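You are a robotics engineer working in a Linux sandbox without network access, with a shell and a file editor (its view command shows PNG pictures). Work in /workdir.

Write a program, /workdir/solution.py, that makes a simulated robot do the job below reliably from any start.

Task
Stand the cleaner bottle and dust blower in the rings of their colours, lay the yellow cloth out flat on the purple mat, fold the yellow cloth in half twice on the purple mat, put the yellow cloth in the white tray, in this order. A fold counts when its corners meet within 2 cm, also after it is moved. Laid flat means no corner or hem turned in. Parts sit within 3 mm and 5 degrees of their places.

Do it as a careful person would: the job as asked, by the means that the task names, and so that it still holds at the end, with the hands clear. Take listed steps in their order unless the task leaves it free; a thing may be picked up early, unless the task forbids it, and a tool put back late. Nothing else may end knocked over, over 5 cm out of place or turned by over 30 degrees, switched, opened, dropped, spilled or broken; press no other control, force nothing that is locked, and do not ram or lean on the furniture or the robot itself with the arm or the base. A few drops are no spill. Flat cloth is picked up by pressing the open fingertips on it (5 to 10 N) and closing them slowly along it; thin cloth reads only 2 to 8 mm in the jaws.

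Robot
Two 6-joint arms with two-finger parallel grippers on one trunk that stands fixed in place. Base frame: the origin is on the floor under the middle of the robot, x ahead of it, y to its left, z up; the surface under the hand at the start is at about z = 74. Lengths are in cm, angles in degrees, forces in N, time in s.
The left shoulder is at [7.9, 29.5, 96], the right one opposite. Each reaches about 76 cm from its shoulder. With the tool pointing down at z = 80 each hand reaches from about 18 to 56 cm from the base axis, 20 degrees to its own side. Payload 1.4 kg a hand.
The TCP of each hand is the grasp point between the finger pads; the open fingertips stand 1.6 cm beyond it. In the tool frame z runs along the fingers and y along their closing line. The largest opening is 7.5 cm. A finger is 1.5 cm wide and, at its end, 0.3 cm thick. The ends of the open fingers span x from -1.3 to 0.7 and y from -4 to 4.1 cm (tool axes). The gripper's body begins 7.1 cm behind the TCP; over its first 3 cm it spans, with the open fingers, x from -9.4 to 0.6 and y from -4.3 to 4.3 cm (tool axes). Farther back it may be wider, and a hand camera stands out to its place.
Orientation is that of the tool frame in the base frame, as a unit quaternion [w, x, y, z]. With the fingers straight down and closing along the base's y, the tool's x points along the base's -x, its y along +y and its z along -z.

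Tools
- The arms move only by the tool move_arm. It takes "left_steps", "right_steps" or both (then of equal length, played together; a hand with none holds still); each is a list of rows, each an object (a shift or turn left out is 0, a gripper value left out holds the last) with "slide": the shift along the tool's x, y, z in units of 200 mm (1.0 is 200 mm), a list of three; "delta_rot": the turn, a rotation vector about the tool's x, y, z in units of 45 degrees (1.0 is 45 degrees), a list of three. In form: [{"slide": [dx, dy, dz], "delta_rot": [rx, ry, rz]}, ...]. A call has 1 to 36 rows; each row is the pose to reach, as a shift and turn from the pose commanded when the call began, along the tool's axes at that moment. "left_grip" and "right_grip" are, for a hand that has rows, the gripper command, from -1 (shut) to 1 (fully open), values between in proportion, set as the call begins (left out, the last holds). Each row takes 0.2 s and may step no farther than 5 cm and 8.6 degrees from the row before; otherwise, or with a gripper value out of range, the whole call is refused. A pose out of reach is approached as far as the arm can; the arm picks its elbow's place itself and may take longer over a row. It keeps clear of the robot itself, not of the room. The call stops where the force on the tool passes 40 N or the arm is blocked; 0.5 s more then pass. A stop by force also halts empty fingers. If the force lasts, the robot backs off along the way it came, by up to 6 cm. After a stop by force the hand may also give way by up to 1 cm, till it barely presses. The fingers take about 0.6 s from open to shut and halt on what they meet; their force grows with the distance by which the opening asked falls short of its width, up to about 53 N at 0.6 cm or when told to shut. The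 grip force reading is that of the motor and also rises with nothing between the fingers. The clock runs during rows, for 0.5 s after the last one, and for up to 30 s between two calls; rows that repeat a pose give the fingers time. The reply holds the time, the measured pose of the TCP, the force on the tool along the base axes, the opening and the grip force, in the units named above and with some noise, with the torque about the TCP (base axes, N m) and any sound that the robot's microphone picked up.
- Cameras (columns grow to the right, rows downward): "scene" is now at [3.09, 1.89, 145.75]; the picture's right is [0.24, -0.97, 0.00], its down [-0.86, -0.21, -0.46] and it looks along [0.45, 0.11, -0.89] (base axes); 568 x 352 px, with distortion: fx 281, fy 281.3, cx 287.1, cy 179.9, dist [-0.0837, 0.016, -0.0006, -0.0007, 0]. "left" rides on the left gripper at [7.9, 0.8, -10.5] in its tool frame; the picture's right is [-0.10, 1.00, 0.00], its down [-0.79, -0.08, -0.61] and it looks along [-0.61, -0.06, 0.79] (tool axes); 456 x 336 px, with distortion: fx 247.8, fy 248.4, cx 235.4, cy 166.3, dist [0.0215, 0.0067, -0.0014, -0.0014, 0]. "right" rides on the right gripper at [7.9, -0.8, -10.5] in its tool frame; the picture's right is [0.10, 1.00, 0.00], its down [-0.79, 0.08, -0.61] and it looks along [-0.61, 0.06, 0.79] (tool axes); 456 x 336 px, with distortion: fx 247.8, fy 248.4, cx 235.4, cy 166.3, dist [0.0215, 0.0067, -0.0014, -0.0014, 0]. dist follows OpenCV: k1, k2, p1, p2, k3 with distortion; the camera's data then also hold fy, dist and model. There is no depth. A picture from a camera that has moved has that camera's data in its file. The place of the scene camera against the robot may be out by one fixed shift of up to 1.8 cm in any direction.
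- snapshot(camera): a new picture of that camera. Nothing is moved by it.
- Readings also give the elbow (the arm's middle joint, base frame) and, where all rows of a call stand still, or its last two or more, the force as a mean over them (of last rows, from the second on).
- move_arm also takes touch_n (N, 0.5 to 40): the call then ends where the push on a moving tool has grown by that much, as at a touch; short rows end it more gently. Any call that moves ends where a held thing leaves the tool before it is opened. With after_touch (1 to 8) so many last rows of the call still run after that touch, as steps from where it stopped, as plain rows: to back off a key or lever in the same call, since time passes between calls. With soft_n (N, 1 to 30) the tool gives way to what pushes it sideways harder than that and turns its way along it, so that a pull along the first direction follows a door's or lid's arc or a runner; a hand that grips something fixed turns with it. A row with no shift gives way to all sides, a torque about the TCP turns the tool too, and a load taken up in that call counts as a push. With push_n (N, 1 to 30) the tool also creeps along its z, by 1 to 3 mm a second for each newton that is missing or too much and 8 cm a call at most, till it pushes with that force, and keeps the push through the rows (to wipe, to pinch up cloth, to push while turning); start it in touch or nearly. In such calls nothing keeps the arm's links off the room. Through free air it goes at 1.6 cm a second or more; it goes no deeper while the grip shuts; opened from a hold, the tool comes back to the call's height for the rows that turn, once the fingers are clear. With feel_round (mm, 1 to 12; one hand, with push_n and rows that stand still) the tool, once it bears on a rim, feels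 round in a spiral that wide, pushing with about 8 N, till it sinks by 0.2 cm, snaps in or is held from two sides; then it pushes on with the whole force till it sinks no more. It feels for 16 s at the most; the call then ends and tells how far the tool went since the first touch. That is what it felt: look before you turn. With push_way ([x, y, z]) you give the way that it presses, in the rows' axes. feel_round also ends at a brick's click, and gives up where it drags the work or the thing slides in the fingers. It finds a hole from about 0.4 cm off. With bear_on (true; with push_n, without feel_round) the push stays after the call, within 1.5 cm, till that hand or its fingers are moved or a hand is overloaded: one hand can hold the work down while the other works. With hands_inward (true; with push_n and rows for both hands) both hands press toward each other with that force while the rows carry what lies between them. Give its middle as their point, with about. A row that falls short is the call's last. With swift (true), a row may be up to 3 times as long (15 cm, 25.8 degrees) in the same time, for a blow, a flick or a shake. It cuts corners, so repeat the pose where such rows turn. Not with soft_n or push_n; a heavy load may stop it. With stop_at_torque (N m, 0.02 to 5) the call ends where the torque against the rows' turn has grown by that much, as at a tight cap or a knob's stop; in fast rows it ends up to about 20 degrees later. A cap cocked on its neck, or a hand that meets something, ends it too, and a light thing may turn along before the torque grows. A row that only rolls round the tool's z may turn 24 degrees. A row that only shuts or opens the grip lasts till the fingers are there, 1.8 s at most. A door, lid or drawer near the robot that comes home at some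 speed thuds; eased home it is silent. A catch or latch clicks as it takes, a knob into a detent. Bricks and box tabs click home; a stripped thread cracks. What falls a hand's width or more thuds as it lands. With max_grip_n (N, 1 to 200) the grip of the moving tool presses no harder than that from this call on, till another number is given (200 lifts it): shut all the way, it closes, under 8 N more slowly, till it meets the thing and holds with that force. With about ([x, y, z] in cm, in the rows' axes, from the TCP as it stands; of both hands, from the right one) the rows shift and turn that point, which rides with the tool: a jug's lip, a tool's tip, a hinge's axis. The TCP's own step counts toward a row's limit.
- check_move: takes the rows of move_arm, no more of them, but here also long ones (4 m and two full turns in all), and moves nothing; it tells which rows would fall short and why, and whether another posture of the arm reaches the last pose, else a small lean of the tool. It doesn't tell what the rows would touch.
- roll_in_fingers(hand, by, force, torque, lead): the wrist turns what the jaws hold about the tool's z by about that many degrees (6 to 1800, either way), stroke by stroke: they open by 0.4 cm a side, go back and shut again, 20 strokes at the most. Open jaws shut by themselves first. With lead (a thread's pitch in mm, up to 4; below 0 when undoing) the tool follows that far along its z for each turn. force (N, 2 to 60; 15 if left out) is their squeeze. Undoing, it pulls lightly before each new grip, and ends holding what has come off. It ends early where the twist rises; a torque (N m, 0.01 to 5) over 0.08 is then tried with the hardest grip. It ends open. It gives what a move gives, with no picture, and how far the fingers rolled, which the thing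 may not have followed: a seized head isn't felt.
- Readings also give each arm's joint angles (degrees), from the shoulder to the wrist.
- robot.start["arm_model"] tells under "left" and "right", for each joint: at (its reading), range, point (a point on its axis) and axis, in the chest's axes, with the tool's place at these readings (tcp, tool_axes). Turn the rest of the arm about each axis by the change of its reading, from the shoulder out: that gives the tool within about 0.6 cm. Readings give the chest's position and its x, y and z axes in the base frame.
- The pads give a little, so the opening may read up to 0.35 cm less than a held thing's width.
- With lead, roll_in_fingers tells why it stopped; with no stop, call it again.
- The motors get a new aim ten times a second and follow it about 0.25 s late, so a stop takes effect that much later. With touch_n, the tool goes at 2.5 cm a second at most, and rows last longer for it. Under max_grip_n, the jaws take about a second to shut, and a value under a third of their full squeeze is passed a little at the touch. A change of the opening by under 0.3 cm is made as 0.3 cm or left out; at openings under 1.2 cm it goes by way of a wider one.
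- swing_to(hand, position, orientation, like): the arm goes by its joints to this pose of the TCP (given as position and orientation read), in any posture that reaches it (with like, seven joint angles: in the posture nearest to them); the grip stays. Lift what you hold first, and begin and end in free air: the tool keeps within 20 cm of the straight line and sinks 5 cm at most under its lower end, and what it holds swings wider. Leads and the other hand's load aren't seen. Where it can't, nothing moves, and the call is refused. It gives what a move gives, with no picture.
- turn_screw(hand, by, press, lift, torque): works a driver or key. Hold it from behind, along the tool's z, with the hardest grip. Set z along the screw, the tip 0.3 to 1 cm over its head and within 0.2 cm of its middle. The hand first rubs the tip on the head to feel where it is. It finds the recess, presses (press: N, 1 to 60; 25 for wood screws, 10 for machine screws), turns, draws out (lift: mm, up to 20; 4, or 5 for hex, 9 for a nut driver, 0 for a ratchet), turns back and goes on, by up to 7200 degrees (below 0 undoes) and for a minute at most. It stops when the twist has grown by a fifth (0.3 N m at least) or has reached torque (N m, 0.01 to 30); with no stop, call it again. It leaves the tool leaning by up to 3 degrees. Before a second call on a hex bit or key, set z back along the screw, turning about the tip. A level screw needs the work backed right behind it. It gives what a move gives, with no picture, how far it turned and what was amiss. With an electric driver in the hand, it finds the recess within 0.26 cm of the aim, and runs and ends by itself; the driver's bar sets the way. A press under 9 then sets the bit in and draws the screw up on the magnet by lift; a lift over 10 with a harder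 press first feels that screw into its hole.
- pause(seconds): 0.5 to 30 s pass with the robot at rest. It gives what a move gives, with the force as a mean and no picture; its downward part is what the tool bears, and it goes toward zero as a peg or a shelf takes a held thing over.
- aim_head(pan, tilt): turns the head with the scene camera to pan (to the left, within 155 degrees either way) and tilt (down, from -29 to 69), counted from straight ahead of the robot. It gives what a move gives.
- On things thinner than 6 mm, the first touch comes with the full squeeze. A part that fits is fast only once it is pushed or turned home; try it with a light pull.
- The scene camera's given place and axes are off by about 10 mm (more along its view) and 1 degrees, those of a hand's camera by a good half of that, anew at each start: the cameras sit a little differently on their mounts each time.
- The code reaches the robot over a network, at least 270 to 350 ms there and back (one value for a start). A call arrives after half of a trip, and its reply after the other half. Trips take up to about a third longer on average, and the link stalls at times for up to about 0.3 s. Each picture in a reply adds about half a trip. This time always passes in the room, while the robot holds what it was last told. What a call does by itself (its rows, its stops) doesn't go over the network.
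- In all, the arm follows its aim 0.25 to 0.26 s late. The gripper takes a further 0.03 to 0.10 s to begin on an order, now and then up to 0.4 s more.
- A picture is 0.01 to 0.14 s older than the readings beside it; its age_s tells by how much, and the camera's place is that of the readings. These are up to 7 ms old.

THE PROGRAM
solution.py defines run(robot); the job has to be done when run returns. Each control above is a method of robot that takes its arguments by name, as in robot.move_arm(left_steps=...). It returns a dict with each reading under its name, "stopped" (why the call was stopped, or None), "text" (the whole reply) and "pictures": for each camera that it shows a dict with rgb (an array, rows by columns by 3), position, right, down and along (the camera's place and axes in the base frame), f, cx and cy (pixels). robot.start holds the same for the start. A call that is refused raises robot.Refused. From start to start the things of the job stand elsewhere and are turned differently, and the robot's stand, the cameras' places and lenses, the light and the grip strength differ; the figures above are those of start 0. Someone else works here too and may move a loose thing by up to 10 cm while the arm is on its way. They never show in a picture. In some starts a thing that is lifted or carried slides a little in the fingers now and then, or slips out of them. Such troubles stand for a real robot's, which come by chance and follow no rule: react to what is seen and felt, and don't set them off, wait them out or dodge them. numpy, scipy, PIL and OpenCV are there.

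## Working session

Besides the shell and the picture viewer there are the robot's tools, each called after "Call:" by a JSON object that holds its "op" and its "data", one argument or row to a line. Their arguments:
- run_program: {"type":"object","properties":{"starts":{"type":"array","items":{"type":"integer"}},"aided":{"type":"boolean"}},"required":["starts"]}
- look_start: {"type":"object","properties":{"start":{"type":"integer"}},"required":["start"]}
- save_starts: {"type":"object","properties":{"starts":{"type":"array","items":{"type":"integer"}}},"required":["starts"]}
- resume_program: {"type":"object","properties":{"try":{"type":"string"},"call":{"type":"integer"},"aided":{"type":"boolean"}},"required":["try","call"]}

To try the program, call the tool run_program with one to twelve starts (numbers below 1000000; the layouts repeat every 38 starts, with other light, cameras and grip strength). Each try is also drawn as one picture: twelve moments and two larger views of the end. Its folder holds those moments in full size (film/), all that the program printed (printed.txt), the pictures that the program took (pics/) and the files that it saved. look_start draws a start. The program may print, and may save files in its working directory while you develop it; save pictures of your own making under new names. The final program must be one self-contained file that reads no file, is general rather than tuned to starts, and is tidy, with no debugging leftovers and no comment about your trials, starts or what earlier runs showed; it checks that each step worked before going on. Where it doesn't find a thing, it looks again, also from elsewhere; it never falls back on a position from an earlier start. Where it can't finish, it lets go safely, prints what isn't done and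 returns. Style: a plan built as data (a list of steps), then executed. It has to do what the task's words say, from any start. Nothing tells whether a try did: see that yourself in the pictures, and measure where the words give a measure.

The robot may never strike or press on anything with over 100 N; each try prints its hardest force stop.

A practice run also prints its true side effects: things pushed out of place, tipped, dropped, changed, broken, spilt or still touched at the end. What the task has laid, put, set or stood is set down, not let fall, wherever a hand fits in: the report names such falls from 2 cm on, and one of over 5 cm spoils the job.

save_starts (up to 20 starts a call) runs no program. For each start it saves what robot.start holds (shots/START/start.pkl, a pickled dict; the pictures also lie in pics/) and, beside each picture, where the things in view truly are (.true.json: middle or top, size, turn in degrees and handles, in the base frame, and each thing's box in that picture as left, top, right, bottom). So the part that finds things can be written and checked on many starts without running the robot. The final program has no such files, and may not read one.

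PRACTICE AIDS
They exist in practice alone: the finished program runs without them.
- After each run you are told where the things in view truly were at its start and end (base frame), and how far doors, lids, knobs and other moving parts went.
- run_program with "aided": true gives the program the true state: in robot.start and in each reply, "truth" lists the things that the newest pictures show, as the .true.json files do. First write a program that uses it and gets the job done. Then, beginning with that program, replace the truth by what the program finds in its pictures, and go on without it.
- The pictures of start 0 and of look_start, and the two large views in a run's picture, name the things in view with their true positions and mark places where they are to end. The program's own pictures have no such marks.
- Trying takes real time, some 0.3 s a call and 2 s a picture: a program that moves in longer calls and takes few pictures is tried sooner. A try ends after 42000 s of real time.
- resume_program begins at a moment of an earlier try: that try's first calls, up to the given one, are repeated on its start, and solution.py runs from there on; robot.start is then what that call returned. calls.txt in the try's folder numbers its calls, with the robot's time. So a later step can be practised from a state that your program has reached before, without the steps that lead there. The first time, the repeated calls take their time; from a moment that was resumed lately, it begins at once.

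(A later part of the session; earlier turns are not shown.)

```bash
cd /workdir && for s in 0 7 9 11 13 17 19 29 30 35; do echo "s$s $(grep '== FLAT' runs/144_start$s/dbg.txt | cut -d' ' -f10-)"; awk '/-- fold_once/{p=1} /-- fold_twice/{p=0} p' runs/144_start$s/dbg.txt | grep -E ">> |apart|misses|SETB" | sed -n '1,2p;5,6p;$p' | cut -c1-130; done; grep -B3 -A1 SETBACK runs/144_start{7,29}/dbg.txt | cut -c1-230
```

```text
s0 (61.9 -15.9 0.1) (63.9 19.4 0.1) (28.3 21.6 0.1) (26.6 -13.4 0.1) sides [35.3 35.6 35.  35.4]
[224]    apart told 33.20 is 31.98 left [20.29  3.22 21.82] gap 0.22 right [ 44.09 -18.14  21.57] gap 0.22
[225] >> carried L [-0.38  0.47] R [0.14 0.62] lens T 34.6 B 34.7 z [5.3 5.5 6.4 5.4]
[232] >> strip L [-0.77  0.12] R [0.17 0.56] lens T 35.1 B 35.6 z [0.3 0.2 0.3 0.1]
[234]    misses L 1.21 R 1.29
[269]    misses L -0.10 R 0.15
s7 (61.4 -18.4 0.7) (62.8 16.8 0.1) (27.4 18.4 0.1) (26.2 -16.9 0.1) sides [35.2 35.4 35.3 35.2]
[332]    apart told 33.48 is 32.53 left [19.62  3.08 21.61] gap 0.23 right [ 44.79 -17.52  21.43] gap 0.23
[333] >> carried L [-0.48  0.25] R [-2.14  0.68] lens T 34.7 B 35.1 z [5.5 5.5 5.7 5.4]
[340] >> strip L [-1.37 -0.2 ] R [-0.83  0.23] lens T 35.3 B 35.7 z [0.1 0.1 0.1 0.1]
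[342]    misses L 1.56 R 1.36
[393]    misses L -0.20 R -0.25
s9 (60.3 -14.1 0.1) (25.4 -15.7 1.4) (23.8 18.1 0.8) (59.1 21.3 0.1) sides [35.  33.8 35.4 35.4]
[221]    apart told 32.72 is 32.27 left [19.63  3.06 21.69] gap 0.22 right [ 44.78 -17.17  21.45] gap 0.22
[222] >> carried L [-0.58  0.56] R [-1.84  0.05] lens T 34.4 B 33.9 z [5.5 6.  5.8 5.4]
[229] >> strip L [-1.07 -0.74] R [-1.38  0.43] lens T 34.5 B 35.7 z [1.2 0.7 1.6 0.3]
[231]    misses L 0.70 R 1.59
[303]    misses L 0.20 R -0.30
s11 (61.2 -19.2 0.2) (26.0 -16.2 0.1) (29.4 19.1 0.3) (63.9 16.3 0.5) sides [35.3 35.5 34.6 35.6]
[244]    apart told 33.34 is 32.14 left [23.37  3.33 21.71] gap 0.22 right [ 48.08 -17.22  21.29] gap 0.22
[245] >> carried L [-2.5  -0.38] R [-0.18  0.65] lens T 34.6 B 35.5 z [5.6 5.7 5.3 5. ]
[252] >> strip L [-0.87 -0.19] R [-1.08  0.54] lens T 35.2 B 35.9 z [0.5 0.1 0.1 0.1]
[254]    misses L 1.84 R 1.15
[290]    misses L -0.15 R -0.20
s13 (63.6 -9.5 0.1) (29.0 -13.2 1.1) (25.1 21.9 0.6) (59.3 26.0 0.1) sides [34.8 35.2 34.5 35.7]
[256]    apart told 32.71 is 31.62 left [20.13  2.97 21.63] gap 0.20 right [ 44.34 -17.38  21.46] gap 0.20
[257] >> carried L [-0.91 -0.62] R [-1.77  0.11] lens T 34.8 B 35.5 z [5.3 5.  5.7 5.1]
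[264] >> strip L [-0.19 -0.55] R [-0.41  0.18] lens T 35.1 B 35.8 z [0.5 0.1 1.2 0.1]
[266]    misses L 0.95 R 1.75
[301]    misses L 0.20 R 0.00
s17 (59.4 -20.9 0.8) (61.2 14.1 0.1) (26.4 16.1 0.1) (26.0 -17.7 0.1) sides [35.  34.8 33.8 33.5]
[198]    apart told 33.31 is 31.96 left [20.14  3.05 21.68] gap 0.21 right [ 44.28 -17.89  21.5 ] gap 0.21
[199] >> carried L [-0.14  0.52] R [-1.35  1.49] lens T 33.9 B 34.9 z [5.4 5.6 5.9 5.9]
[206] >> strip L [-0.96  0.37] R [-0.61  1.05] lens T 34.7 B 35.4 z [0.1 0.2 0.1 0.1]
[208]    misses L 1.67 R 0.88
[245]    misses L 0.35 R -0.20
s19 (60.4 -14.0 1.5) (61.1 21.2 0.1) (25.3 21.7 0.1) (25.7 -13.8 0.4) sides [35.2 35.7 35.5 34.7]
[243]    apart told 33.83 is 32.80 left [19.47  3.49 21.71] gap 0.23 right [ 45.05 -17.04  21.44] gap 0.23
[244] >> carried L [-0.15  0.52] R [-3.58  0.4 ] lens T 34.9 B 34.7 z [5.3 5.5 5.6 5.6]
[251] >> strip L [-1.14 -0.03] R [-0.64 -0.01] lens T 35.6 B 35.6 z [0.4 0.3 1.  0.1]
[253]    misses L 1.25 R 0.97
[304]    misses L 0.05 R 0.05
s29 (59.3 -19.6 0.6) (24.0 -19.5 1.0) (23.6 15.6 0.4) (59.0 15.7 0.2) sides [35.3 35.1 35.4 35.3]
[241]    apart told 33.38 is 32.12 left [19.95  3.29 21.52] gap 0.21 right [ 44.42 -17.53  21.42] gap 0.21
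[242] >> carried L [-3.06  0.68] R [-2.78  0.66] lens T 34.7 B 34.7 z [5.3 5.5 5.4 5.5]
[249] >> strip L [-1.08  0.67] R [-1.15  0.6 ] lens T 35.4 B 35.3 z [0.2 0.1 0.7 0.1]
[251]    misses L 1.88 R 0.85
[281] >> strip L [-0.21  0.08] R [0.87 0.53] lens T 34.9 B 35.4 z [0.3 0.1 0.9 0.1]
s30 (62.7 12.8 0.4) (61.0 -22.6 0.1) (25.6 -21.0 0.6) (27.1 14.5 0.1) sides [35.5 35.5 35.6 35.7]
[227]    apart told 33.23 is 31.79 left [19.96 -1.33 21.74] gap 0.22 right [ 44.84 -21.13  21.34] gap 0.20
[228] >> carried L [-2.09  0.45] R [-2.66  0.49] lens T 34.8 B 34.8 z [5.4 5.3 5.1 5.4]
[235] >> strip L [-0.14  0.02] R [-1.15  0.49] lens T 35.1 B 35.6 z [0.3 0.1 0.8 0.1]
[237]    misses L 1.31 R 1.71
[273]    misses L 0.05 R -0.15
s35 (64.6 -13.4 0.2) (58.7 21.6 0.1) (24.6 16.2 0.1) (29.6 -18.9 0.1) sides [35.5 34.5 35.5 35.4]
[245]    apart told 32.54 is 31.47 left [20.25  2.92 21.76] gap 0.26 right [ 44.2  -17.48  21.53] gap 0.22
[246] >> carried L [1.53 1.79] R [-0.23  1.46] lens T 35.2 B 34.8 z [8.6 5.6 5.1 5.3]
[253] >> strip L [3.05 1.15] R [-1.04  1.47] lens T 35.6 B 35.7 z [0.1 0.6 0.1 0.1]
[255]    misses L -1.60 R 1.50
[305]    misses L -0.05 R 0.15
runs/144_start7/dbg.txt-[395]   <folded> t=806 open 0.52 top 1.6 (50.5 -12.2 0.1) (24.0 11.6 0.1) (24.7 11.0 0.3) (51.9 -11.3 0.2) sides [35.7  0.9 35.2  1.7]
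runs/144_start7/dbg.txt-[395]    lying folded ang [120. 108.  99. 100.] tipsides [17.2 35.5 17.3 35.3] sides [18.  36.4 17.8 36.2] ragged 0.6 blunt [1.  0.6 0.2 0.5] mid [43.1  5.9] yaw 48
runs/144_start7/dbg.txt-[395] >> strip L [ 0.02 -0.92] R [ 1.61 -0.44] lens T 35.2 B 35.7 z [0.3 0.1 0.2 0.1]
runs/144_start7/dbg.txt:[397]   !! SETBACK the yellow cloth is not where it was seen edge_offset<middle_of<g<press_spine
runs/144_start7/dbg.txt-[397] -- put_down () t=811
--
runs/144_start29/dbg.txt-[274]    slide right [55.  1.] by [0.6 1.1] left [36. 18.] by [0.8 1.4]
runs/144_start29/dbg.txt-[281]   <folded> t=585 open 0.51 top 1.9 (49.9 -12.2 0.1) (50.1 -11.2 0.9) (23.7 11.6 0.3) (23.9 11.7 0.1) sides [ 1.3 34.9  0.3 35.4]
runs/144_start29/dbg.txt-[281]    lying folded ang [101.  92. 106.  99.] tipsides [17.3 35.4 17.3 35.1] sides [17.7 36.1 17.6 35.3] ragged 0.4 blunt [0.5 0.1 0.5 0.3] mid [42.8  5.9] yaw 47
runs/144_start29/dbg.txt:[281]   !! SETBACK the yellow cloth does not lie folded on the mat lying<lying<lying<match_hems
runs/144_start29/dbg.txt-[281] >> strip L [-0.21  0.08] R [0.87 0.53] lens T 34.9 B 35.4 z [0.3 0.1 0.9 0.1]
```

```bash
cd /workdir && ls && wc -l src/*.py && cat src/85_fold.py
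```

```text
__pycache__
dev
old
pics
runs
shots
solution.py
src
start0
view
   244 src/10_geometry.py
   137 src/20_rig.py
   176 src/30_survey.py
   208 src/40_things.py
   161 src/50_sheet.py
   180 src/60_job.py
   305 src/70_stand.py
   482 src/80_cloth.py
   198 src/85_fold.py
    35 src/90_plan.py
  2126 total


HALF = 17.7                 # the width of a folded half
BARE = 0.6                  # how far the lower hem is to stand out, so that a pinch takes both layers
FIRST_WAY = 50              # the first fold is laid askew, so that both arms get at the line of the second
SECOND_WAY = 145            # the way in which the second fold is laid
TAUT = 0.8                  # how far each hand is sent outward along that line
RIDGE = (6.4, 5.2, 4.2, 3.3, 2.6)   # the openings by which a ridge is raised across the strip
SCOOP = 2.8                 # the opening that takes all layers between the fingers


class Folder(Draper):
    """Folds the flat cloth twice and draws it into the tray."""

    def lying(self, way, depth, width, leeway, what):
        """The edges of the cloth, if it lies on the mat with these measures along a way and across it."""
        quad = Quad(self.survey_bench(), self.survey.mat_yaw + way)
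        inner = quad.corners + 0.4 * leeway * unit(quad.middle - quad.corners)
        if not (quad.measures(depth, width, leeway) and quad.ragged < leeway + 0.3 and self.on_mat(inner)):
            raise Setback(f"the yellow cloth does not lie {what} on the mat")
        return quad

    @staticmethod
    def stations(grip, middle, ahead, end, way, tilt):
        """Fingertips on the way that lifts a fold's line, turns it and lays it down at an end, the hems trailing."""
        (point, axes), rows = grip, []
        point = point + TAUT * unit(point - middle)
        hung = end - 22 * way
        for place, height, turned, tilted in ((middle, 10, 0, 0), ((2 * middle + hung) / 3, 18, 0.3, 0), (hung, 21.5, 1, 0),
                                              (hung, 17.3, 1, 0.3), (end - 14.5 * way, 14.5, 1, 0.7), (end - 8 * way, 9.5, 1, 1),
                                              (end - 3.5 * way, 4.5, 1, 1), (end - way, 2, 1, 1), (end, 1.5, 1, 1)):
            spin = turn(UP * turned * wrap(bearing(way) - bearing(ahead)))
            rows.append((place + spin[:2, :2] @ (point - middle), height, turn(at(left_of(way), 0) * tilt * tilted) @ spin @ axes))
        return rows

    def fold(self, ahead, end, way, tilt):
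        """Lifts the cloth by the line that both hands hold; the half that lay ahead of it comes to lie underneath."""
        middle = np.mean([self.place_of(hand) for hand in HANDS], 0)
        ways = {hand: [self.above(*row) for row in self.stations((self.place_of(hand), self.worker.tips(hand)[1]), middle, ahead, end, way, tilt)]
                for hand in HANDS}
        self.carry({hand: rows[:3] for hand, rows in ways.items()}, step=2, hold=2)
        self.carry({hand: rows[3:] for hand, rows in ways.items()}, step=1.6, hold=1)
        self.rig.grip(HANDS, 3)
        self.worker.sweep({hand: [shifted(rows[-1], at(way * tilt / 10, 2))] for hand, rows in ways.items()}, step=1.5)
        self.rise(HANDS)

    def hem_misses(self, quad, aside):
        """How far the upper half is to go toward the fold, at a distance right and left of its middle."""
        middle = quad.corners[[0, 3]].mean(0)
        self.hover({"right": middle}, {"right": facing(bearing(quad.ahead), 25)}, 5)
        bare = bare_hem(self.survey.look("right"), self.worker.table + 0.2, middle, quad.ahead, (-aside, aside))
        if bare is None:
            bare = np.minimum(2 * (HALF - 0.2 - quad.sides[[0, 2]]), -0.1)
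        return dict(zip(("right", "left"), BARE - bare))

    def match_hems(self):
        """Slides the upper half of the first fold till the lower hem stands out evenly and by very little."""
        aside = SIDE / 2 - 5
        for attempt in range(6):
            quad = self.lying(FIRST_WAY, HALF + 0.5, SIDE + 0.5, 3.5, "folded")
            misses = self.hem_misses(quad, aside)
            slack = 1 + attempt / 6
            if abs(misses["left"] + misses["right"]) < 0.3 * slack and abs(misses["left"] - misses["right"]) < 0.5 * slack:
                return
            points = {hand: quad.corners[1:3].mean(0) - (4 if misses[hand] > -0.2 else 13) * quad.ahead + sign * aside * quad.left
                      for hand, sign in SIGN.items()}
            ends = {hand: self.above(points[hand] + (max(miss, 0) + 2.5) * quad.ahead, 0, facing(bearing(-quad.left), 8))
                    for hand, miss in misses.items()}
            axes = {hand: self.worker.reaching(hand, end)[1] for hand, end in ends.items()}
            self.hover(points, axes, 3.5, opening=0)
            self.press(points, axes, 4, 0.3)
            drift = 0.3 * np.clip(min(misses.values()), 0, 2) * quad.left
            self.slide({hand: (miss + 0.25 * np.sign(miss)) * quad.ahead + drift for hand, miss in misses.items() if abs(miss) > 0.12})
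            self.rise(HANDS, 5)
        raise Setback("the hems of the yellow cloth do not meet")

    def middle_of(self, hand, place, inward, axes):
        """The middle of a long edge, as seen by the hand that is to pinch it."""
        tips = shifted(self.above(place + 6 * inward * (axes[:2, 0] @ inward > 0), 0, axes), -12.5 * axes[:, 2])
        self.worker.travel(hand, self.worker.reaching(hand, tips), opening=0, hold=1, max_grip_n=200)
        sheet, along = self.sheet(hand), left_of(inward)
        ends = [side * sheet.edge_offset(place + 6.5 * inward - side * HALF * along, side * along, 3, 4.5) for side in (1, -1)]
        return place + np.mean(ends) * along + sheet.edge_offset(place, inward, 2.5, 4.5) * inward

    def fold_once(self):
        """Lifts the cloth by its middle line, lays it down folded and matches its hems."""
        quad = self.lying(0, SIDE, SIDE, 1.6, "flat")
        places = {"left": quad.corners[2:].mean(0), "right": quad.corners[:2].mean(0)}
        axes = {hand: facing(bearing(-sign * quad.left), 8) for hand, sign in SIGN.items()}
        points = {hand: self.middle_of(hand, places[hand], -sign * quad.left, axes[hand]) - INSET * sign * quad.left for hand, sign in SIGN.items()}
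        self.pinch_line(points, axes)
        way = heading(self.survey.mat_yaw + FIRST_WAY)
        middle = self.spot(max(41.5, self.near + 20), min(self.robot_line + 4, self.tray_side - 20))
        self.fold(quad.ahead, middle + (HALF / 2 - 1.2) * way, way, 0)
        self.match_hems()

    def press_heels(self, hand, point, axes, opening, force=FIRM):
        """Presses the lowest corners of the open, leaning fingertips on a point; gives where they have come to rest."""
        heel = 0.7 * np.sign(-axes[2, 0]) * axes[:, 0]
        self.worker.sweep({hand: [self.above(point - heel[:2], 3.5, axes)]}, opening=opening, hold=1)
        self.press({hand: point - heel[:2]}, {hand: axes}, force, 0.3)
        return self.fingertips(hand) + heel

    def press_spine(self, place, inward):
        """Presses the left hand on the middle of the first fold."""
        hand, yaw = "left", bearing(inward)
        axes = max(facing(yaw + 180, -20), facing(yaw, 20), key=lambda axes: min(self.arms[hand].slack(self.touching(place, axes, 4)), 4))
        return self.press_heels(hand, self.middle_of(hand, place, inward, axes) + 0.6 * inward, axes, GATHER)[:2], axes

    def press_hems(self, place, inward):
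        """Presses the right hand on the lower hem and closes the fingers a little, till that is seen to rise between them."""
        hand, axes, along = "right", facing(bearing(inward), 34), left_of(inward)
        aim = self.middle_of(hand, place, inward, axes) + 0.1 * inward
        aim -= (aim - place) @ along / 2 * along
        for _ in range(7):
            heel = self.press_heels(hand, aim, axes, RIDGE[0])
            self.gather([hand], RIDGE[1:2])
            sheet = self.sheet(hand, heel[2] - 0.15 - self.worker.table)
            miss = np.mean([sheet.edge_offset(heel[:2] + aside * along, inward, 3) for aside in (-4.5, 4.5)]) - 0.1
            if sheet.edge_offset(heel[:2] + 3 * inward, inward, 5, 1.5, 0) + 3 > miss + 0.6:
                return
            self.bear_down([hand], FIRM, hold=1, opening=RIDGE[0])
            self.rise([hand], 2)
            aim = aim + 0.6 * miss * inward
            if abs(miss) < 0.3:
                self.press_heels(hand, aim + 2 * inward, axes, RIDGE[0], 4)
                self.slide({hand: 0.6 * inward})
                self.rise([hand], 2)
        raise Setback("the fingers do not get the lower hem")

    def pinch_spine(self, heel, axes, inward):
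        """Shuts the left hand on the fold; where that leaves it empty, once more farther in."""
        self.gather(["left"], CLOSING)
        if self.arms["left"].gap < EMPTY:
            self.rise(["left"], 2)
            self.press_heels("left", heel + inward, axes, GATHER)
            self.gather(["left"], CLOSING)

    def take_ridge(self, inward):
        """Lets go of the ridge in the right hand and takes it anew farther in, where it has both layers."""
        self.worker.sweep({"right": [shifted(self.worker.tips("right"), 0.8 * UP)]}, step=0.5)
        self.rig.grip(["right"], GATHER)
        self.worker.sweep({"right": [shifted(self.worker.tips("right"), at(1.8 * inward, 0))]}, step=0.7, exact=True, hold=1)
        for opening in (2.5, 1.2, 0):
            self.rig.grip(["right"], opening)

    def fold_twice(self):
        """Raises a ridge across the middle of the strip, takes it at both ends and lays the strip down by that line."""
        quad = self.lying(FIRST_WAY, HALF, SIDE, 2.2, "folded")
        spine = self.press_spine(quad.corners[1:3].mean(0), -quad.ahead)
        self.press_hems(quad.corners[[0, 3]].mean(0), quad.ahead)
        self.gather(["right"], RIDGE[2:])
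        self.pinch_spine(*spine, -quad.ahead)
        self.take_ridge(quad.ahead)
        self.held.update(HANDS)
        self.carry({hand: [shifted(self.worker.tips(hand), at(sign * quad.ahead, 1))] for hand, sign in SIGN.items()}, step=0.6)
        end = self.spot(41, min(self.robot_line + 6, self.tray_side - 22))
        self.fold(quad.left, end, heading(self.survey.mat_yaw + SECOND_WAY), 30)
        self.lying(SECOND_WAY, HALF, HALF, 2.2, "folded twice")

    def in_compartment(self):
        """Whether the folded cloth lies in the tray's large compartment."""
        middle, yaw = self.worker.in_tray(CLOTH_SPOT), self.worker.tray[1]
        quad = Quad(Sheet(self.worker.overview(), self.survey, TRAY_FLOOR + 0.4), yaw)
        inside = np.abs((quad.corners - middle[:2]) @ turn([0, 0, yaw])[:2, :2]).max() < COMPARTMENT / 2 + 0.5
        return inside and quad.measures(HALF, HALF, 2.8)

    @staticmethod
    def leading(way, tilt):
        """Tool axes for a hand that leads along a way with one finger above the other."""
        return turn(at(heading(way + 90), 0) * tilt) @ facing(way - 90)

    def scoop(self, quad):
        """Slips the lower finger under the last fold and shuts the jaws on all layers; gives how far in they hold."""
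        edge, way, axes = quad.corners[1:3].mean(0) + 1.2 * quad.left, quad.ahead, self.leading(bearing(quad.ahead), 57)
        lower = axes[:, 1] * (SCOOP / 2 + 0.3)
        start = edge + 1.3 * way - lower[:2]
        self.hover({"left": start + way}, {"left": axes}, 5, SCOOP)
        self.press({"left": start}, {"left": axes}, 3, -lower[2])
        self.slide({"left": -3.3 * way}, 3, step=0.2)
        self.rig.grip(["left"], 0)
        self.held.add("left")
        return (edge - self.fingertips("left")[:2]) @ way

    def draw_into_tray(self):
        """Draws the cloth by its last fold over the tray's rim, so that its layers stay together."""
        worker, quad = self.worker, self.lying(SECOND_WAY, HALF, HALF, 2.2, "folded twice")
        end = HALF / 2 + 0.8 - self.scoop(quad)
        first, last = bearing(quad.ahead), worker.tray[1] + 90
        way = [self.above(self.place_of("left") + 5 * unit(quad.ahead + heading(last)), 3, self.leading(first + wrap(last - first) / 4, 52))]
        way += [(worker.in_tray((CLOTH_SPOT[0], aside), height), self.leading(last + askew, tilt))
                for aside, height, askew, tilt in ((-19, 5, 15, 48), (-12, 5.5, 5, 46), (end - 8, 4.5, 0, 44), (end, 2.4, 0, 36))]
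        self.carry({"left": way}, step=1.2, hold=1)
        self.rig.grip(["left"], 2)
        worker.sweep({"left": [shifted(way[-1], at(2.8 * heading(last), 3.4))]}, step=0.8)
        self.rise(["left"])
        if not self.in_compartment():
            raise Setback("the yellow cloth does not lie folded in the tray")
```

```bash
cd /workdir && cat src/10_geometry.py src/20_rig.py
```

```text
import collections
import itertools
import math

import cv2
import numpy as np
from scipy.spatial.transform import Rotation

HANDS = ("left", "right")
SIGN = {"left": 1, "right": -1}
UP = np.array([0.0, 0.0, 1.0])
FINGERS_DOWN = np.diag([-1.0, 1.0, -1.0])
TIP = 1.6             # the fingertips stand this far beyond the TCP
JAWS = 7.5            # largest opening

# Hue and its leeway, range of saturation, range of brightness.
COLOURS = {"purple": (266, 30, (0.2, 1), (0.1, 1)), "yellow": (48, 17, (0.28, 1), (0.06, 1)),
           "red": (2, 20, (0.4, 1), (0.08, 1)), "blue": (214, 21, (0.33, 1), (0.1, 1)),
           "pale": (0, 180, (0, 0.27), (0.25, 1)), "black": (0, 180, (0, 1), (0, 0.27))}


class Trouble(Exception):
    """A step cannot be finished."""


class Setback(Exception):
    """One attempt at a step has failed."""


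# ---------------------------------------------------------------- geometry

def turn(vector):
    """Rotation matrix of a rotation vector in degrees."""
    return Rotation.from_rotvec(np.array(vector, float), degrees=True).as_matrix()


def turn_of(matrix):
    return Rotation.from_matrix(matrix).as_rotvec(degrees=True)


def unit(v):
    v = np.asarray(v, float)
    return v / (np.linalg.norm(v, axis=-1, keepdims=True) + 1e-12)


def length(v):
    return np.linalg.norm(v, axis=-1)


def heading(degrees):
    return np.array([math.cos(math.radians(degrees)), math.sin(math.radians(degrees))])


def bearing(v):
    return math.degrees(math.atan2(v[1], v[0]))


def wrap(degrees, period=360.0):
    return (degrees + period / 2) % period - period / 2


def left_of(v):
    v = np.asarray(v, float)
    return np.stack([-v[..., 1], v[..., 0]], -1)


def at(xy, z):
    xy = np.asarray(xy, float)[..., :2]
    return np.concatenate([xy, np.broadcast_to(z, xy.shape[:-1])[..., None]], -1)


def facing(yaw, lean=0.0, roll=0.0):
    """Tool axes with the camera looking along yaw and the fingers leaning that way from straight down."""
    return turn([0, 0, yaw]) @ turn([0, -lean, 0]) @ FINGERS_DOWN @ turn([0, 0, roll])


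def other(hand):
    return HANDS[hand == "left"]


class Linkage:
    """Closed-form kinematics of one arm, with its lengths taken from the arm model."""

    JOINTS = [0, 1, 3, 4, 5, 6]

    def __init__(self, model, chest):
        points = np.array(model["point"], float)[self.JOINTS] + chest
        axes = unit(np.array(model["axis"], float)[self.JOINTS])
        self.limits = np.array(model["range"], float)[self.JOINTS]
        self.base = points[0, :2]
        self.sign = np.sign(axes[0, 2])
        self.shoulder = np.array([length(points[1, :2] - self.base), points[1, 2]])
        self.upper = length(points[2] - points[1])
        self.fore = length(points[3] - points[2])
        reading = np.array(model["at"], float)[self.JOINTS]
        out = at(heading(self.sign * reading[0]), 0)
        forearm = points[3] - points[2]
        self.crook = reading[1] + reading[2] - math.degrees(math.atan2(forearm @ out, forearm[2]))
        wrist = points[4] + axes[4] * ((points[3] - points[4]) @ axes[4])
        self.link = length(wrist - points[3])
        self.wrist = np.array(model["tool_axes"], float) @ (wrist - chest - model["tcp"])

    def chain(self, q):
        """Shoulder, elbow and both wrist joints, then the TCP and the tool axes."""
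        yaw = self.sign * q[0]
        out = at(heading(yaw), 0)
        joints = [at(self.base, self.shoulder[1]) + out * self.shoulder[0]]
        pitch = q[1] + q[2] + q[3]
        for size, angle in ((self.upper, q[1]), (self.fore, q[1] + q[2] - self.crook), (self.link, pitch)):
            joints.append(joints[-1] + size * (out * math.sin(math.radians(angle)) + UP * math.cos(math.radians(angle))))
        first, second, third = turn([[0, 0, yaw], [0, pitch - 180, 0], [self.sign * (90 - q[4]), 0, 0]])
        axes = first @ second @ third @ FINGERS_DOWN @ turn([0, 0, self.sign * q[5]])
        return np.array(joints), joints[-1] - axes @ self.wrist, axes

    def forward(self, q):
        return self.chain(q)[1:]

    def inverse(self, position, axes):
        """Joint angles for a tool pose; a negative elbow angle says that it is too far away."""
        wrist = position + axes @ self.wrist
        yaw = bearing(wrist[:2] - self.base)
        out = at(heading(yaw), 0)
        along = axes[:, 2]
        pitch = math.atan2(along @ out, along[2]) % (2 * math.pi)
        swing = math.degrees(math.asin(np.clip(along[:2] @ left_of(out), -1, 1)))
        r = length(wrist[:2] - self.base) - self.shoulder[0] - self.link * math.sin(pitch)
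        z = wrist[2] - self.shoulder[1] - self.link * math.cos(pitch)
        cosine = (r * r + z * z - self.upper ** 2 - self.fore ** 2) / (2 * self.upper * self.fore)
        bend = math.acos(min(max(cosine, -1), 1))
        shoulder = math.degrees(math.atan2(r, z) - math.atan2(self.fore * math.sin(bend), self.upper + self.fore * math.cos(bend)))
        elbow = math.degrees(bend) + self.crook - 200 * max(cosine - 1, 0)
        back = out * math.cos(pitch) - UP * math.sin(pitch)
        roll = math.degrees(math.atan2(-(back @ axes[:, 1]), back @ axes[:, 0]))
        return np.array([self.sign * yaw, shoulder, elbow, math.degrees(pitch) - shoulder - elbow,
                         90 - self.sign * swing, self.sign * roll])

    def slack(self, q):
        """Degrees left before a joint ends or the elbow is straight."""
        return min((q - self.limits[:, 0]).min(), (self.limits[:, 1] - q).min(), q[2] - self.crook - 12)


class View:
    """A picture with its camera: projects points of the room and casts rays through pixels."""

    def __init__(self, picture):
        self.rgb = np.asarray(picture["rgb"])
        self.given = (np.array(picture["position"], float),
                      Rotation.from_matrix(np.array([picture[k] for k in ("right", "down", "along")], float).T).as_matrix())
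        self.position, self.axes = self.given
        self.focal = picture["f"]
        self.lens = np.array([[picture["f"], 0, picture["cx"]], [0, picture.get("fy", picture["f"]), picture["cy"]], [0, 0, 1.0]])
        self.distortion = np.array(picture.get("dist", np.zeros(5)), float)
        self.smooth = cv2.GaussianBlur(self.rgb.astype(np.float32), (0, 0), 0.7)
        self.hue, self.saturation, self.value = cv2.split(cv2.cvtColor(self.smooth / 255, cv2.COLOR_RGB2HSV))
        self.colours = {}
        self.covered = np.zeros(self.hue.shape, np.uint8)

    def project(self, points):
        local = (np.asarray(points, float) - self.position) @ self.axes
        x, y = np.moveaxis(local[..., :2] / np.maximum(local[..., 2:], 1e-3), -1, 0)
        r2 = np.minimum(x * x + y * y, 2.5)
        k1, k2, p1, p2, k3 = self.distortion
        gain = 1 + r2 * (k1 + r2 * (k2 + r2 * k3))
        u = x * gain + 2 * p1 * x * y + p2 * (r2 + 2 * x * x)
        v = y * gain + p1 * (r2 + 2 * y * y) + 2 * p2 * x * y
        return np.stack([u, v], -1) * self.lens.diagonal()[:2] + self.lens[:2, 2]

    def local_rays(self, pixels):
        pixels = np.asarray(pixels, float)
        if not pixels.size:
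            return np.zeros((0, 3))
        flat = cv2.undistortPointsIter(pixels.reshape(-1, 1, 2), self.lens, self.distortion, None, None,
                                       (cv2.TERM_CRITERIA_COUNT, 12, 0))
        return unit(at(flat.reshape(pixels.shape), 1.0))

    def rays(self, pixels):
        return self.local_rays(pixels) @ self.axes.T

    def on_plane(self, pixels, z):
        rays = self.rays(pixels)
        return self.position + rays * ((z - self.position[2]) / np.minimum(rays[..., 2:], -1e-3))

    def shows(self, pixels, margin=2):
        height, width = self.hue.shape
        within = np.all((pixels >= margin) & (pixels <= np.array([width, height]) - 1 - margin), -1)
        return within & (sample(self.covered, pixels) < 0.5)

    def mask_out(self, points):
        """From now on, what lies behind the hull of these points counts as out of sight."""
        cv2.fillConvexPoly(self.covered, cv2.convexHull(np.clip(self.project(points), -2000, 2000).astype(np.int32)), 1)

    def colour(self, name):
        """Which pixels have a named colour."""
        if name not in self.colours:
            hue, width, saturation, value = COLOURS[name]
            self.colours[name] = ((np.abs(wrap(self.hue - hue)) <= width) & (self.saturation >= saturation[0]) &
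                                  (self.saturation <= saturation[1]) & (self.value >= value[0]) & (self.value <= value[1]))
        return self.colours[name]


def crossing(views, points):
    """Where the first camera's ray to its point passes the second's, and by how much it misses."""
    near, far = (unit(point - view.position) for view, point in zip(views, points))
    along, _, miss = np.linalg.solve(np.c_[near, -far, unit(np.cross(near, far))], views[1].position - views[0].position)
    return views[0].position + along * near, miss


def sample(image, pixels):
    """Values of an image between its pixels; zero outside of it."""
    spots = np.asarray(pixels, np.float32)
    rows = spots.reshape(-1, spots.shape[-2] if spots.ndim > 1 else 1, 2)
    if not rows.size:
        return np.zeros(spots.shape[:-1] + image.shape[2:])
    return cv2.remap(np.asarray(image, np.float32), rows, None, cv2.INTER_LINEAR).reshape(spots.shape[:-1] + image.shape[2:])


def outlines(mask, least=100):
    found = cv2.findContours(mask.astype(np.uint8), cv2.RETR_EXTERNAL, cv2.CHAIN_APPROX_NONE)[0]
    return sorted((c[:, 0].astype(float) for c in found if cv2.contourArea(c) >= least), key=len, reverse=True)


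def outward(outline, span=3):
    """Unit normals of a closed outline."""
    normals = unit(left_of(np.roll(outline, -span, 0) - np.roll(outline, span, 0)))
    return -normals * np.sign(cv2.contourArea(outline.astype(np.float32), True))


def steepest(image, pixels, normals, reach):
    """Where a grey image rises most along each normal, or a coloured one changes most, and by how much a pixel."""
    steps = np.arange(-reach - 0.5, reach + 0.51, 0.25)
    values = sample(image, pixels[:, None] + steps[:, None] * normals[:, None])
    rise = values[:, 4:] - values[:, :-4]
    if rise.ndim == 3:
        rise = length(rise)
    peak = rise.max(1)
    near = np.abs(np.arange(rise.shape[1]) - rise.argmax(1)[:, None]) < 8
    weight = np.clip(rise - 0.7 * peak[:, None], 0, None) * near
    return pixels + normals * (weight @ steps[2:-2] / (weight.sum(1) + 1e-9))[:, None], peak


def grid(reach, step):
    """Points of a square grid round the origin."""
    ticks = np.arange(-reach, reach + step / 2, step)
    return np.stack(np.meshgrid(ticks, ticks, indexing="ij"), -1).reshape(-1, 2)


# ---------------------------------------------------------------- the robot

# Balls (x, y, z, radius in the tool's frame) that cover a finger, from its inner face on, and the rest of the hand.
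FINGER_BALLS = np.array([(0, 0.15, 1, 0.6), (-1, 0.7, -2, 1.4), (-1, 1, -5.5, 1.5), (-4, 1, -5.5, 1.5), (-8, 1, -7, 1.5)])
HAND_BALLS = np.array([(-4.4, 0, -12, 4.6), (-4.4, 0, -17, 4.5), (8, 0, -11, 2.4)])
LIMB_RADII = (7.0, 5.5, 4.5)


def hand_balls(opening=JAWS):
    finger = FINGER_BALLS + [0, opening / 2, 0, 0]
    return np.vstack([finger, finger * [1, -1, 1, 1], HAND_BALLS])


def room_between(a, b):
    """The least distance between two sets of balls."""
    return (length(a[:, None, :3] - b[:, :3]) - a[:, 3:] - b[:, 3]).min()


class Arm:
    """One arm: its linkage, its calibration and the pose that it was last told."""

    def __init__(self, hand, start):
        self.hand = hand
        self.linkage = Linkage(start["arm_model"][hand], np.array(start["chest position"], float))
        self.offsets = np.zeros(6)
        self.take(start)
        self.told = self.read
        self.adrift = False

    def take(self, reply):
        w, x, y, z = reply[self.hand + "_orientation"]
        self.read = np.array(reply[self.hand + "_position"], float), Rotation.from_quat([x, y, z, w]).as_matrix()
        self.joints = self.linkage.inverse(*self.read)
        self.gap = reply[self.hand + "_finger_gap"]
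        self.force = np.array(reply.get(self.hand + "_mean force", reply[self.hand + "_ft_force"]), float)

    @property
    def pose(self):
        """Where the tool truly is."""
        return self.linkage.forward(self.joints + self.offsets)

    @property
    def goal(self):
        """Where the tool would truly be if it had followed its last command exactly."""
        return self.linkage.forward(self.linkage.inverse(*self.told) + self.offsets)

    def command_for(self, pose):
        q = self.linkage.inverse(*pose)
        if q[2] <= self.linkage.crook:
            return pose
        return self.linkage.forward(q - self.offsets)

    def slack(self, pose):
        return self.linkage.slack(self.linkage.inverse(*pose) - self.offsets)

    def bearing_to(self, point):
        return bearing(np.asarray(point)[:2] - self.linkage.base)

    def balls(self, pose):
        """Balls that cover the whole arm when its tool has a pose."""
        joints, hand = self.linkage.chain(self.linkage.inverse(*pose))[0], hand_balls(4.5)
        limbs = [np.c_[np.linspace(a, b, 6), np.full(6, radius)] for a, b, radius in zip(joints, joints[1:], LIMB_RADII)]
        return np.vstack(limbs + [np.c_[pose[0] + hand[:, :3] @ pose[1].T, hand[:, 3]]])


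def between(a, b, share):
    return a[0] + (b[0] - a[0]) * share, a[1] @ turn(turn_of(a[1].T @ b[1]) * share)


def shifted(pose, shift):
    return pose[0] + shift, pose[1]


def in_steps(starts, legs, step, twist=7.5):
    """Cuts the legs of a way into steps; a leg holds one pose for each hand."""
    rows = []
    for leg in legs:
        count = max(max(length(b[0] - a[0]) / step, length(turn_of(a[1].T @ b[1])) / twist) for a, b in zip(starts, leg))
        count = max(1, math.ceil(count))
        rows += [[between(a, b, (i + 1) / count) for a, b in zip(starts, leg)] for i in range(count)]
        starts = leg
    return rows


class Rig:
    """The robot, moved by true poses in the base frame."""

    def __init__(self, robot):
        self.robot = robot
        self.arms = {hand: Arm(hand, robot.start) for hand in HANDS}

    def call(self, name, **arguments):
        reply = getattr(self.robot, name)(**arguments)
        if "left_position" in reply:
            for arm in self.arms.values():
                arm.take(reply)
        return reply

    def move(self, ways, step=3.5, hold=0, opening=None, exact=False, **options):
        """Moves the hands through their way points, step cm a row; says whether they got through.

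        With exact, the command makes up for how far each hand now rests off its last command."""
        arms = [self.arms[hand] for hand in ways]
        ways = [way if isinstance(way, list) else [way] for way in ways.values()]
        if exact:
            ways = [[shifted(pose, np.clip(arm.goal[0] - arm.pose[0], -1, 1)) for pose in way] for arm, way in zip(arms, ways)]
        rows = in_steps([arm.goal for arm in arms], zip(*ways), step)
        rows = [[arm.command_for(pose) for arm, pose in zip(arms, row)] for row in rows + rows[-1:] * hold]
        rows = in_steps([arm.told for arm in arms], rows, 4.9, 8.4)
        for first in range(0, len(rows), 36):
            part = rows[first:first + 36]
            arguments = dict(options)
            for arm, poses in zip(arms, zip(*part)):
                position, axes = arm.told
                arguments[arm.hand + "_steps"] = [{"slide": ((p - position) @ axes / 20).round(6).tolist(),
                                                   "delta_rot": (turn_of(axes.T @ a) / 45).round(6).tolist()} for p, a in poses]
                if opening is not None:
                    arguments[arm.hand + "_grip"] = 2 * opening / JAWS - 1
            reply = self.call("move_arm", **arguments)
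            yielding = "push_n" in options or "soft_n" in options
            short = bool(reply["stopped"])
            for arm, pose in zip(arms, part[-1]):
                short |= not yielding and (length(arm.read[0] - pose[0]) > 2.5 or length(turn_of(arm.read[1].T @ pose[1])) > 8)
            for arm, pose in zip(arms, part[-1]):
                arm.told = arm.read if short or yielding or arm.adrift else pose
                arm.adrift = short or yielding
            if short:
                return False
        return True

    def grip(self, hands, opening, **options):
        """Opens or shuts fingers with the hands at rest."""
        for hand in hands:
            options.update({hand + "_steps": [{}], hand + "_grip": 2 * opening / JAWS - 1})
        self.call("move_arm", **options)
```

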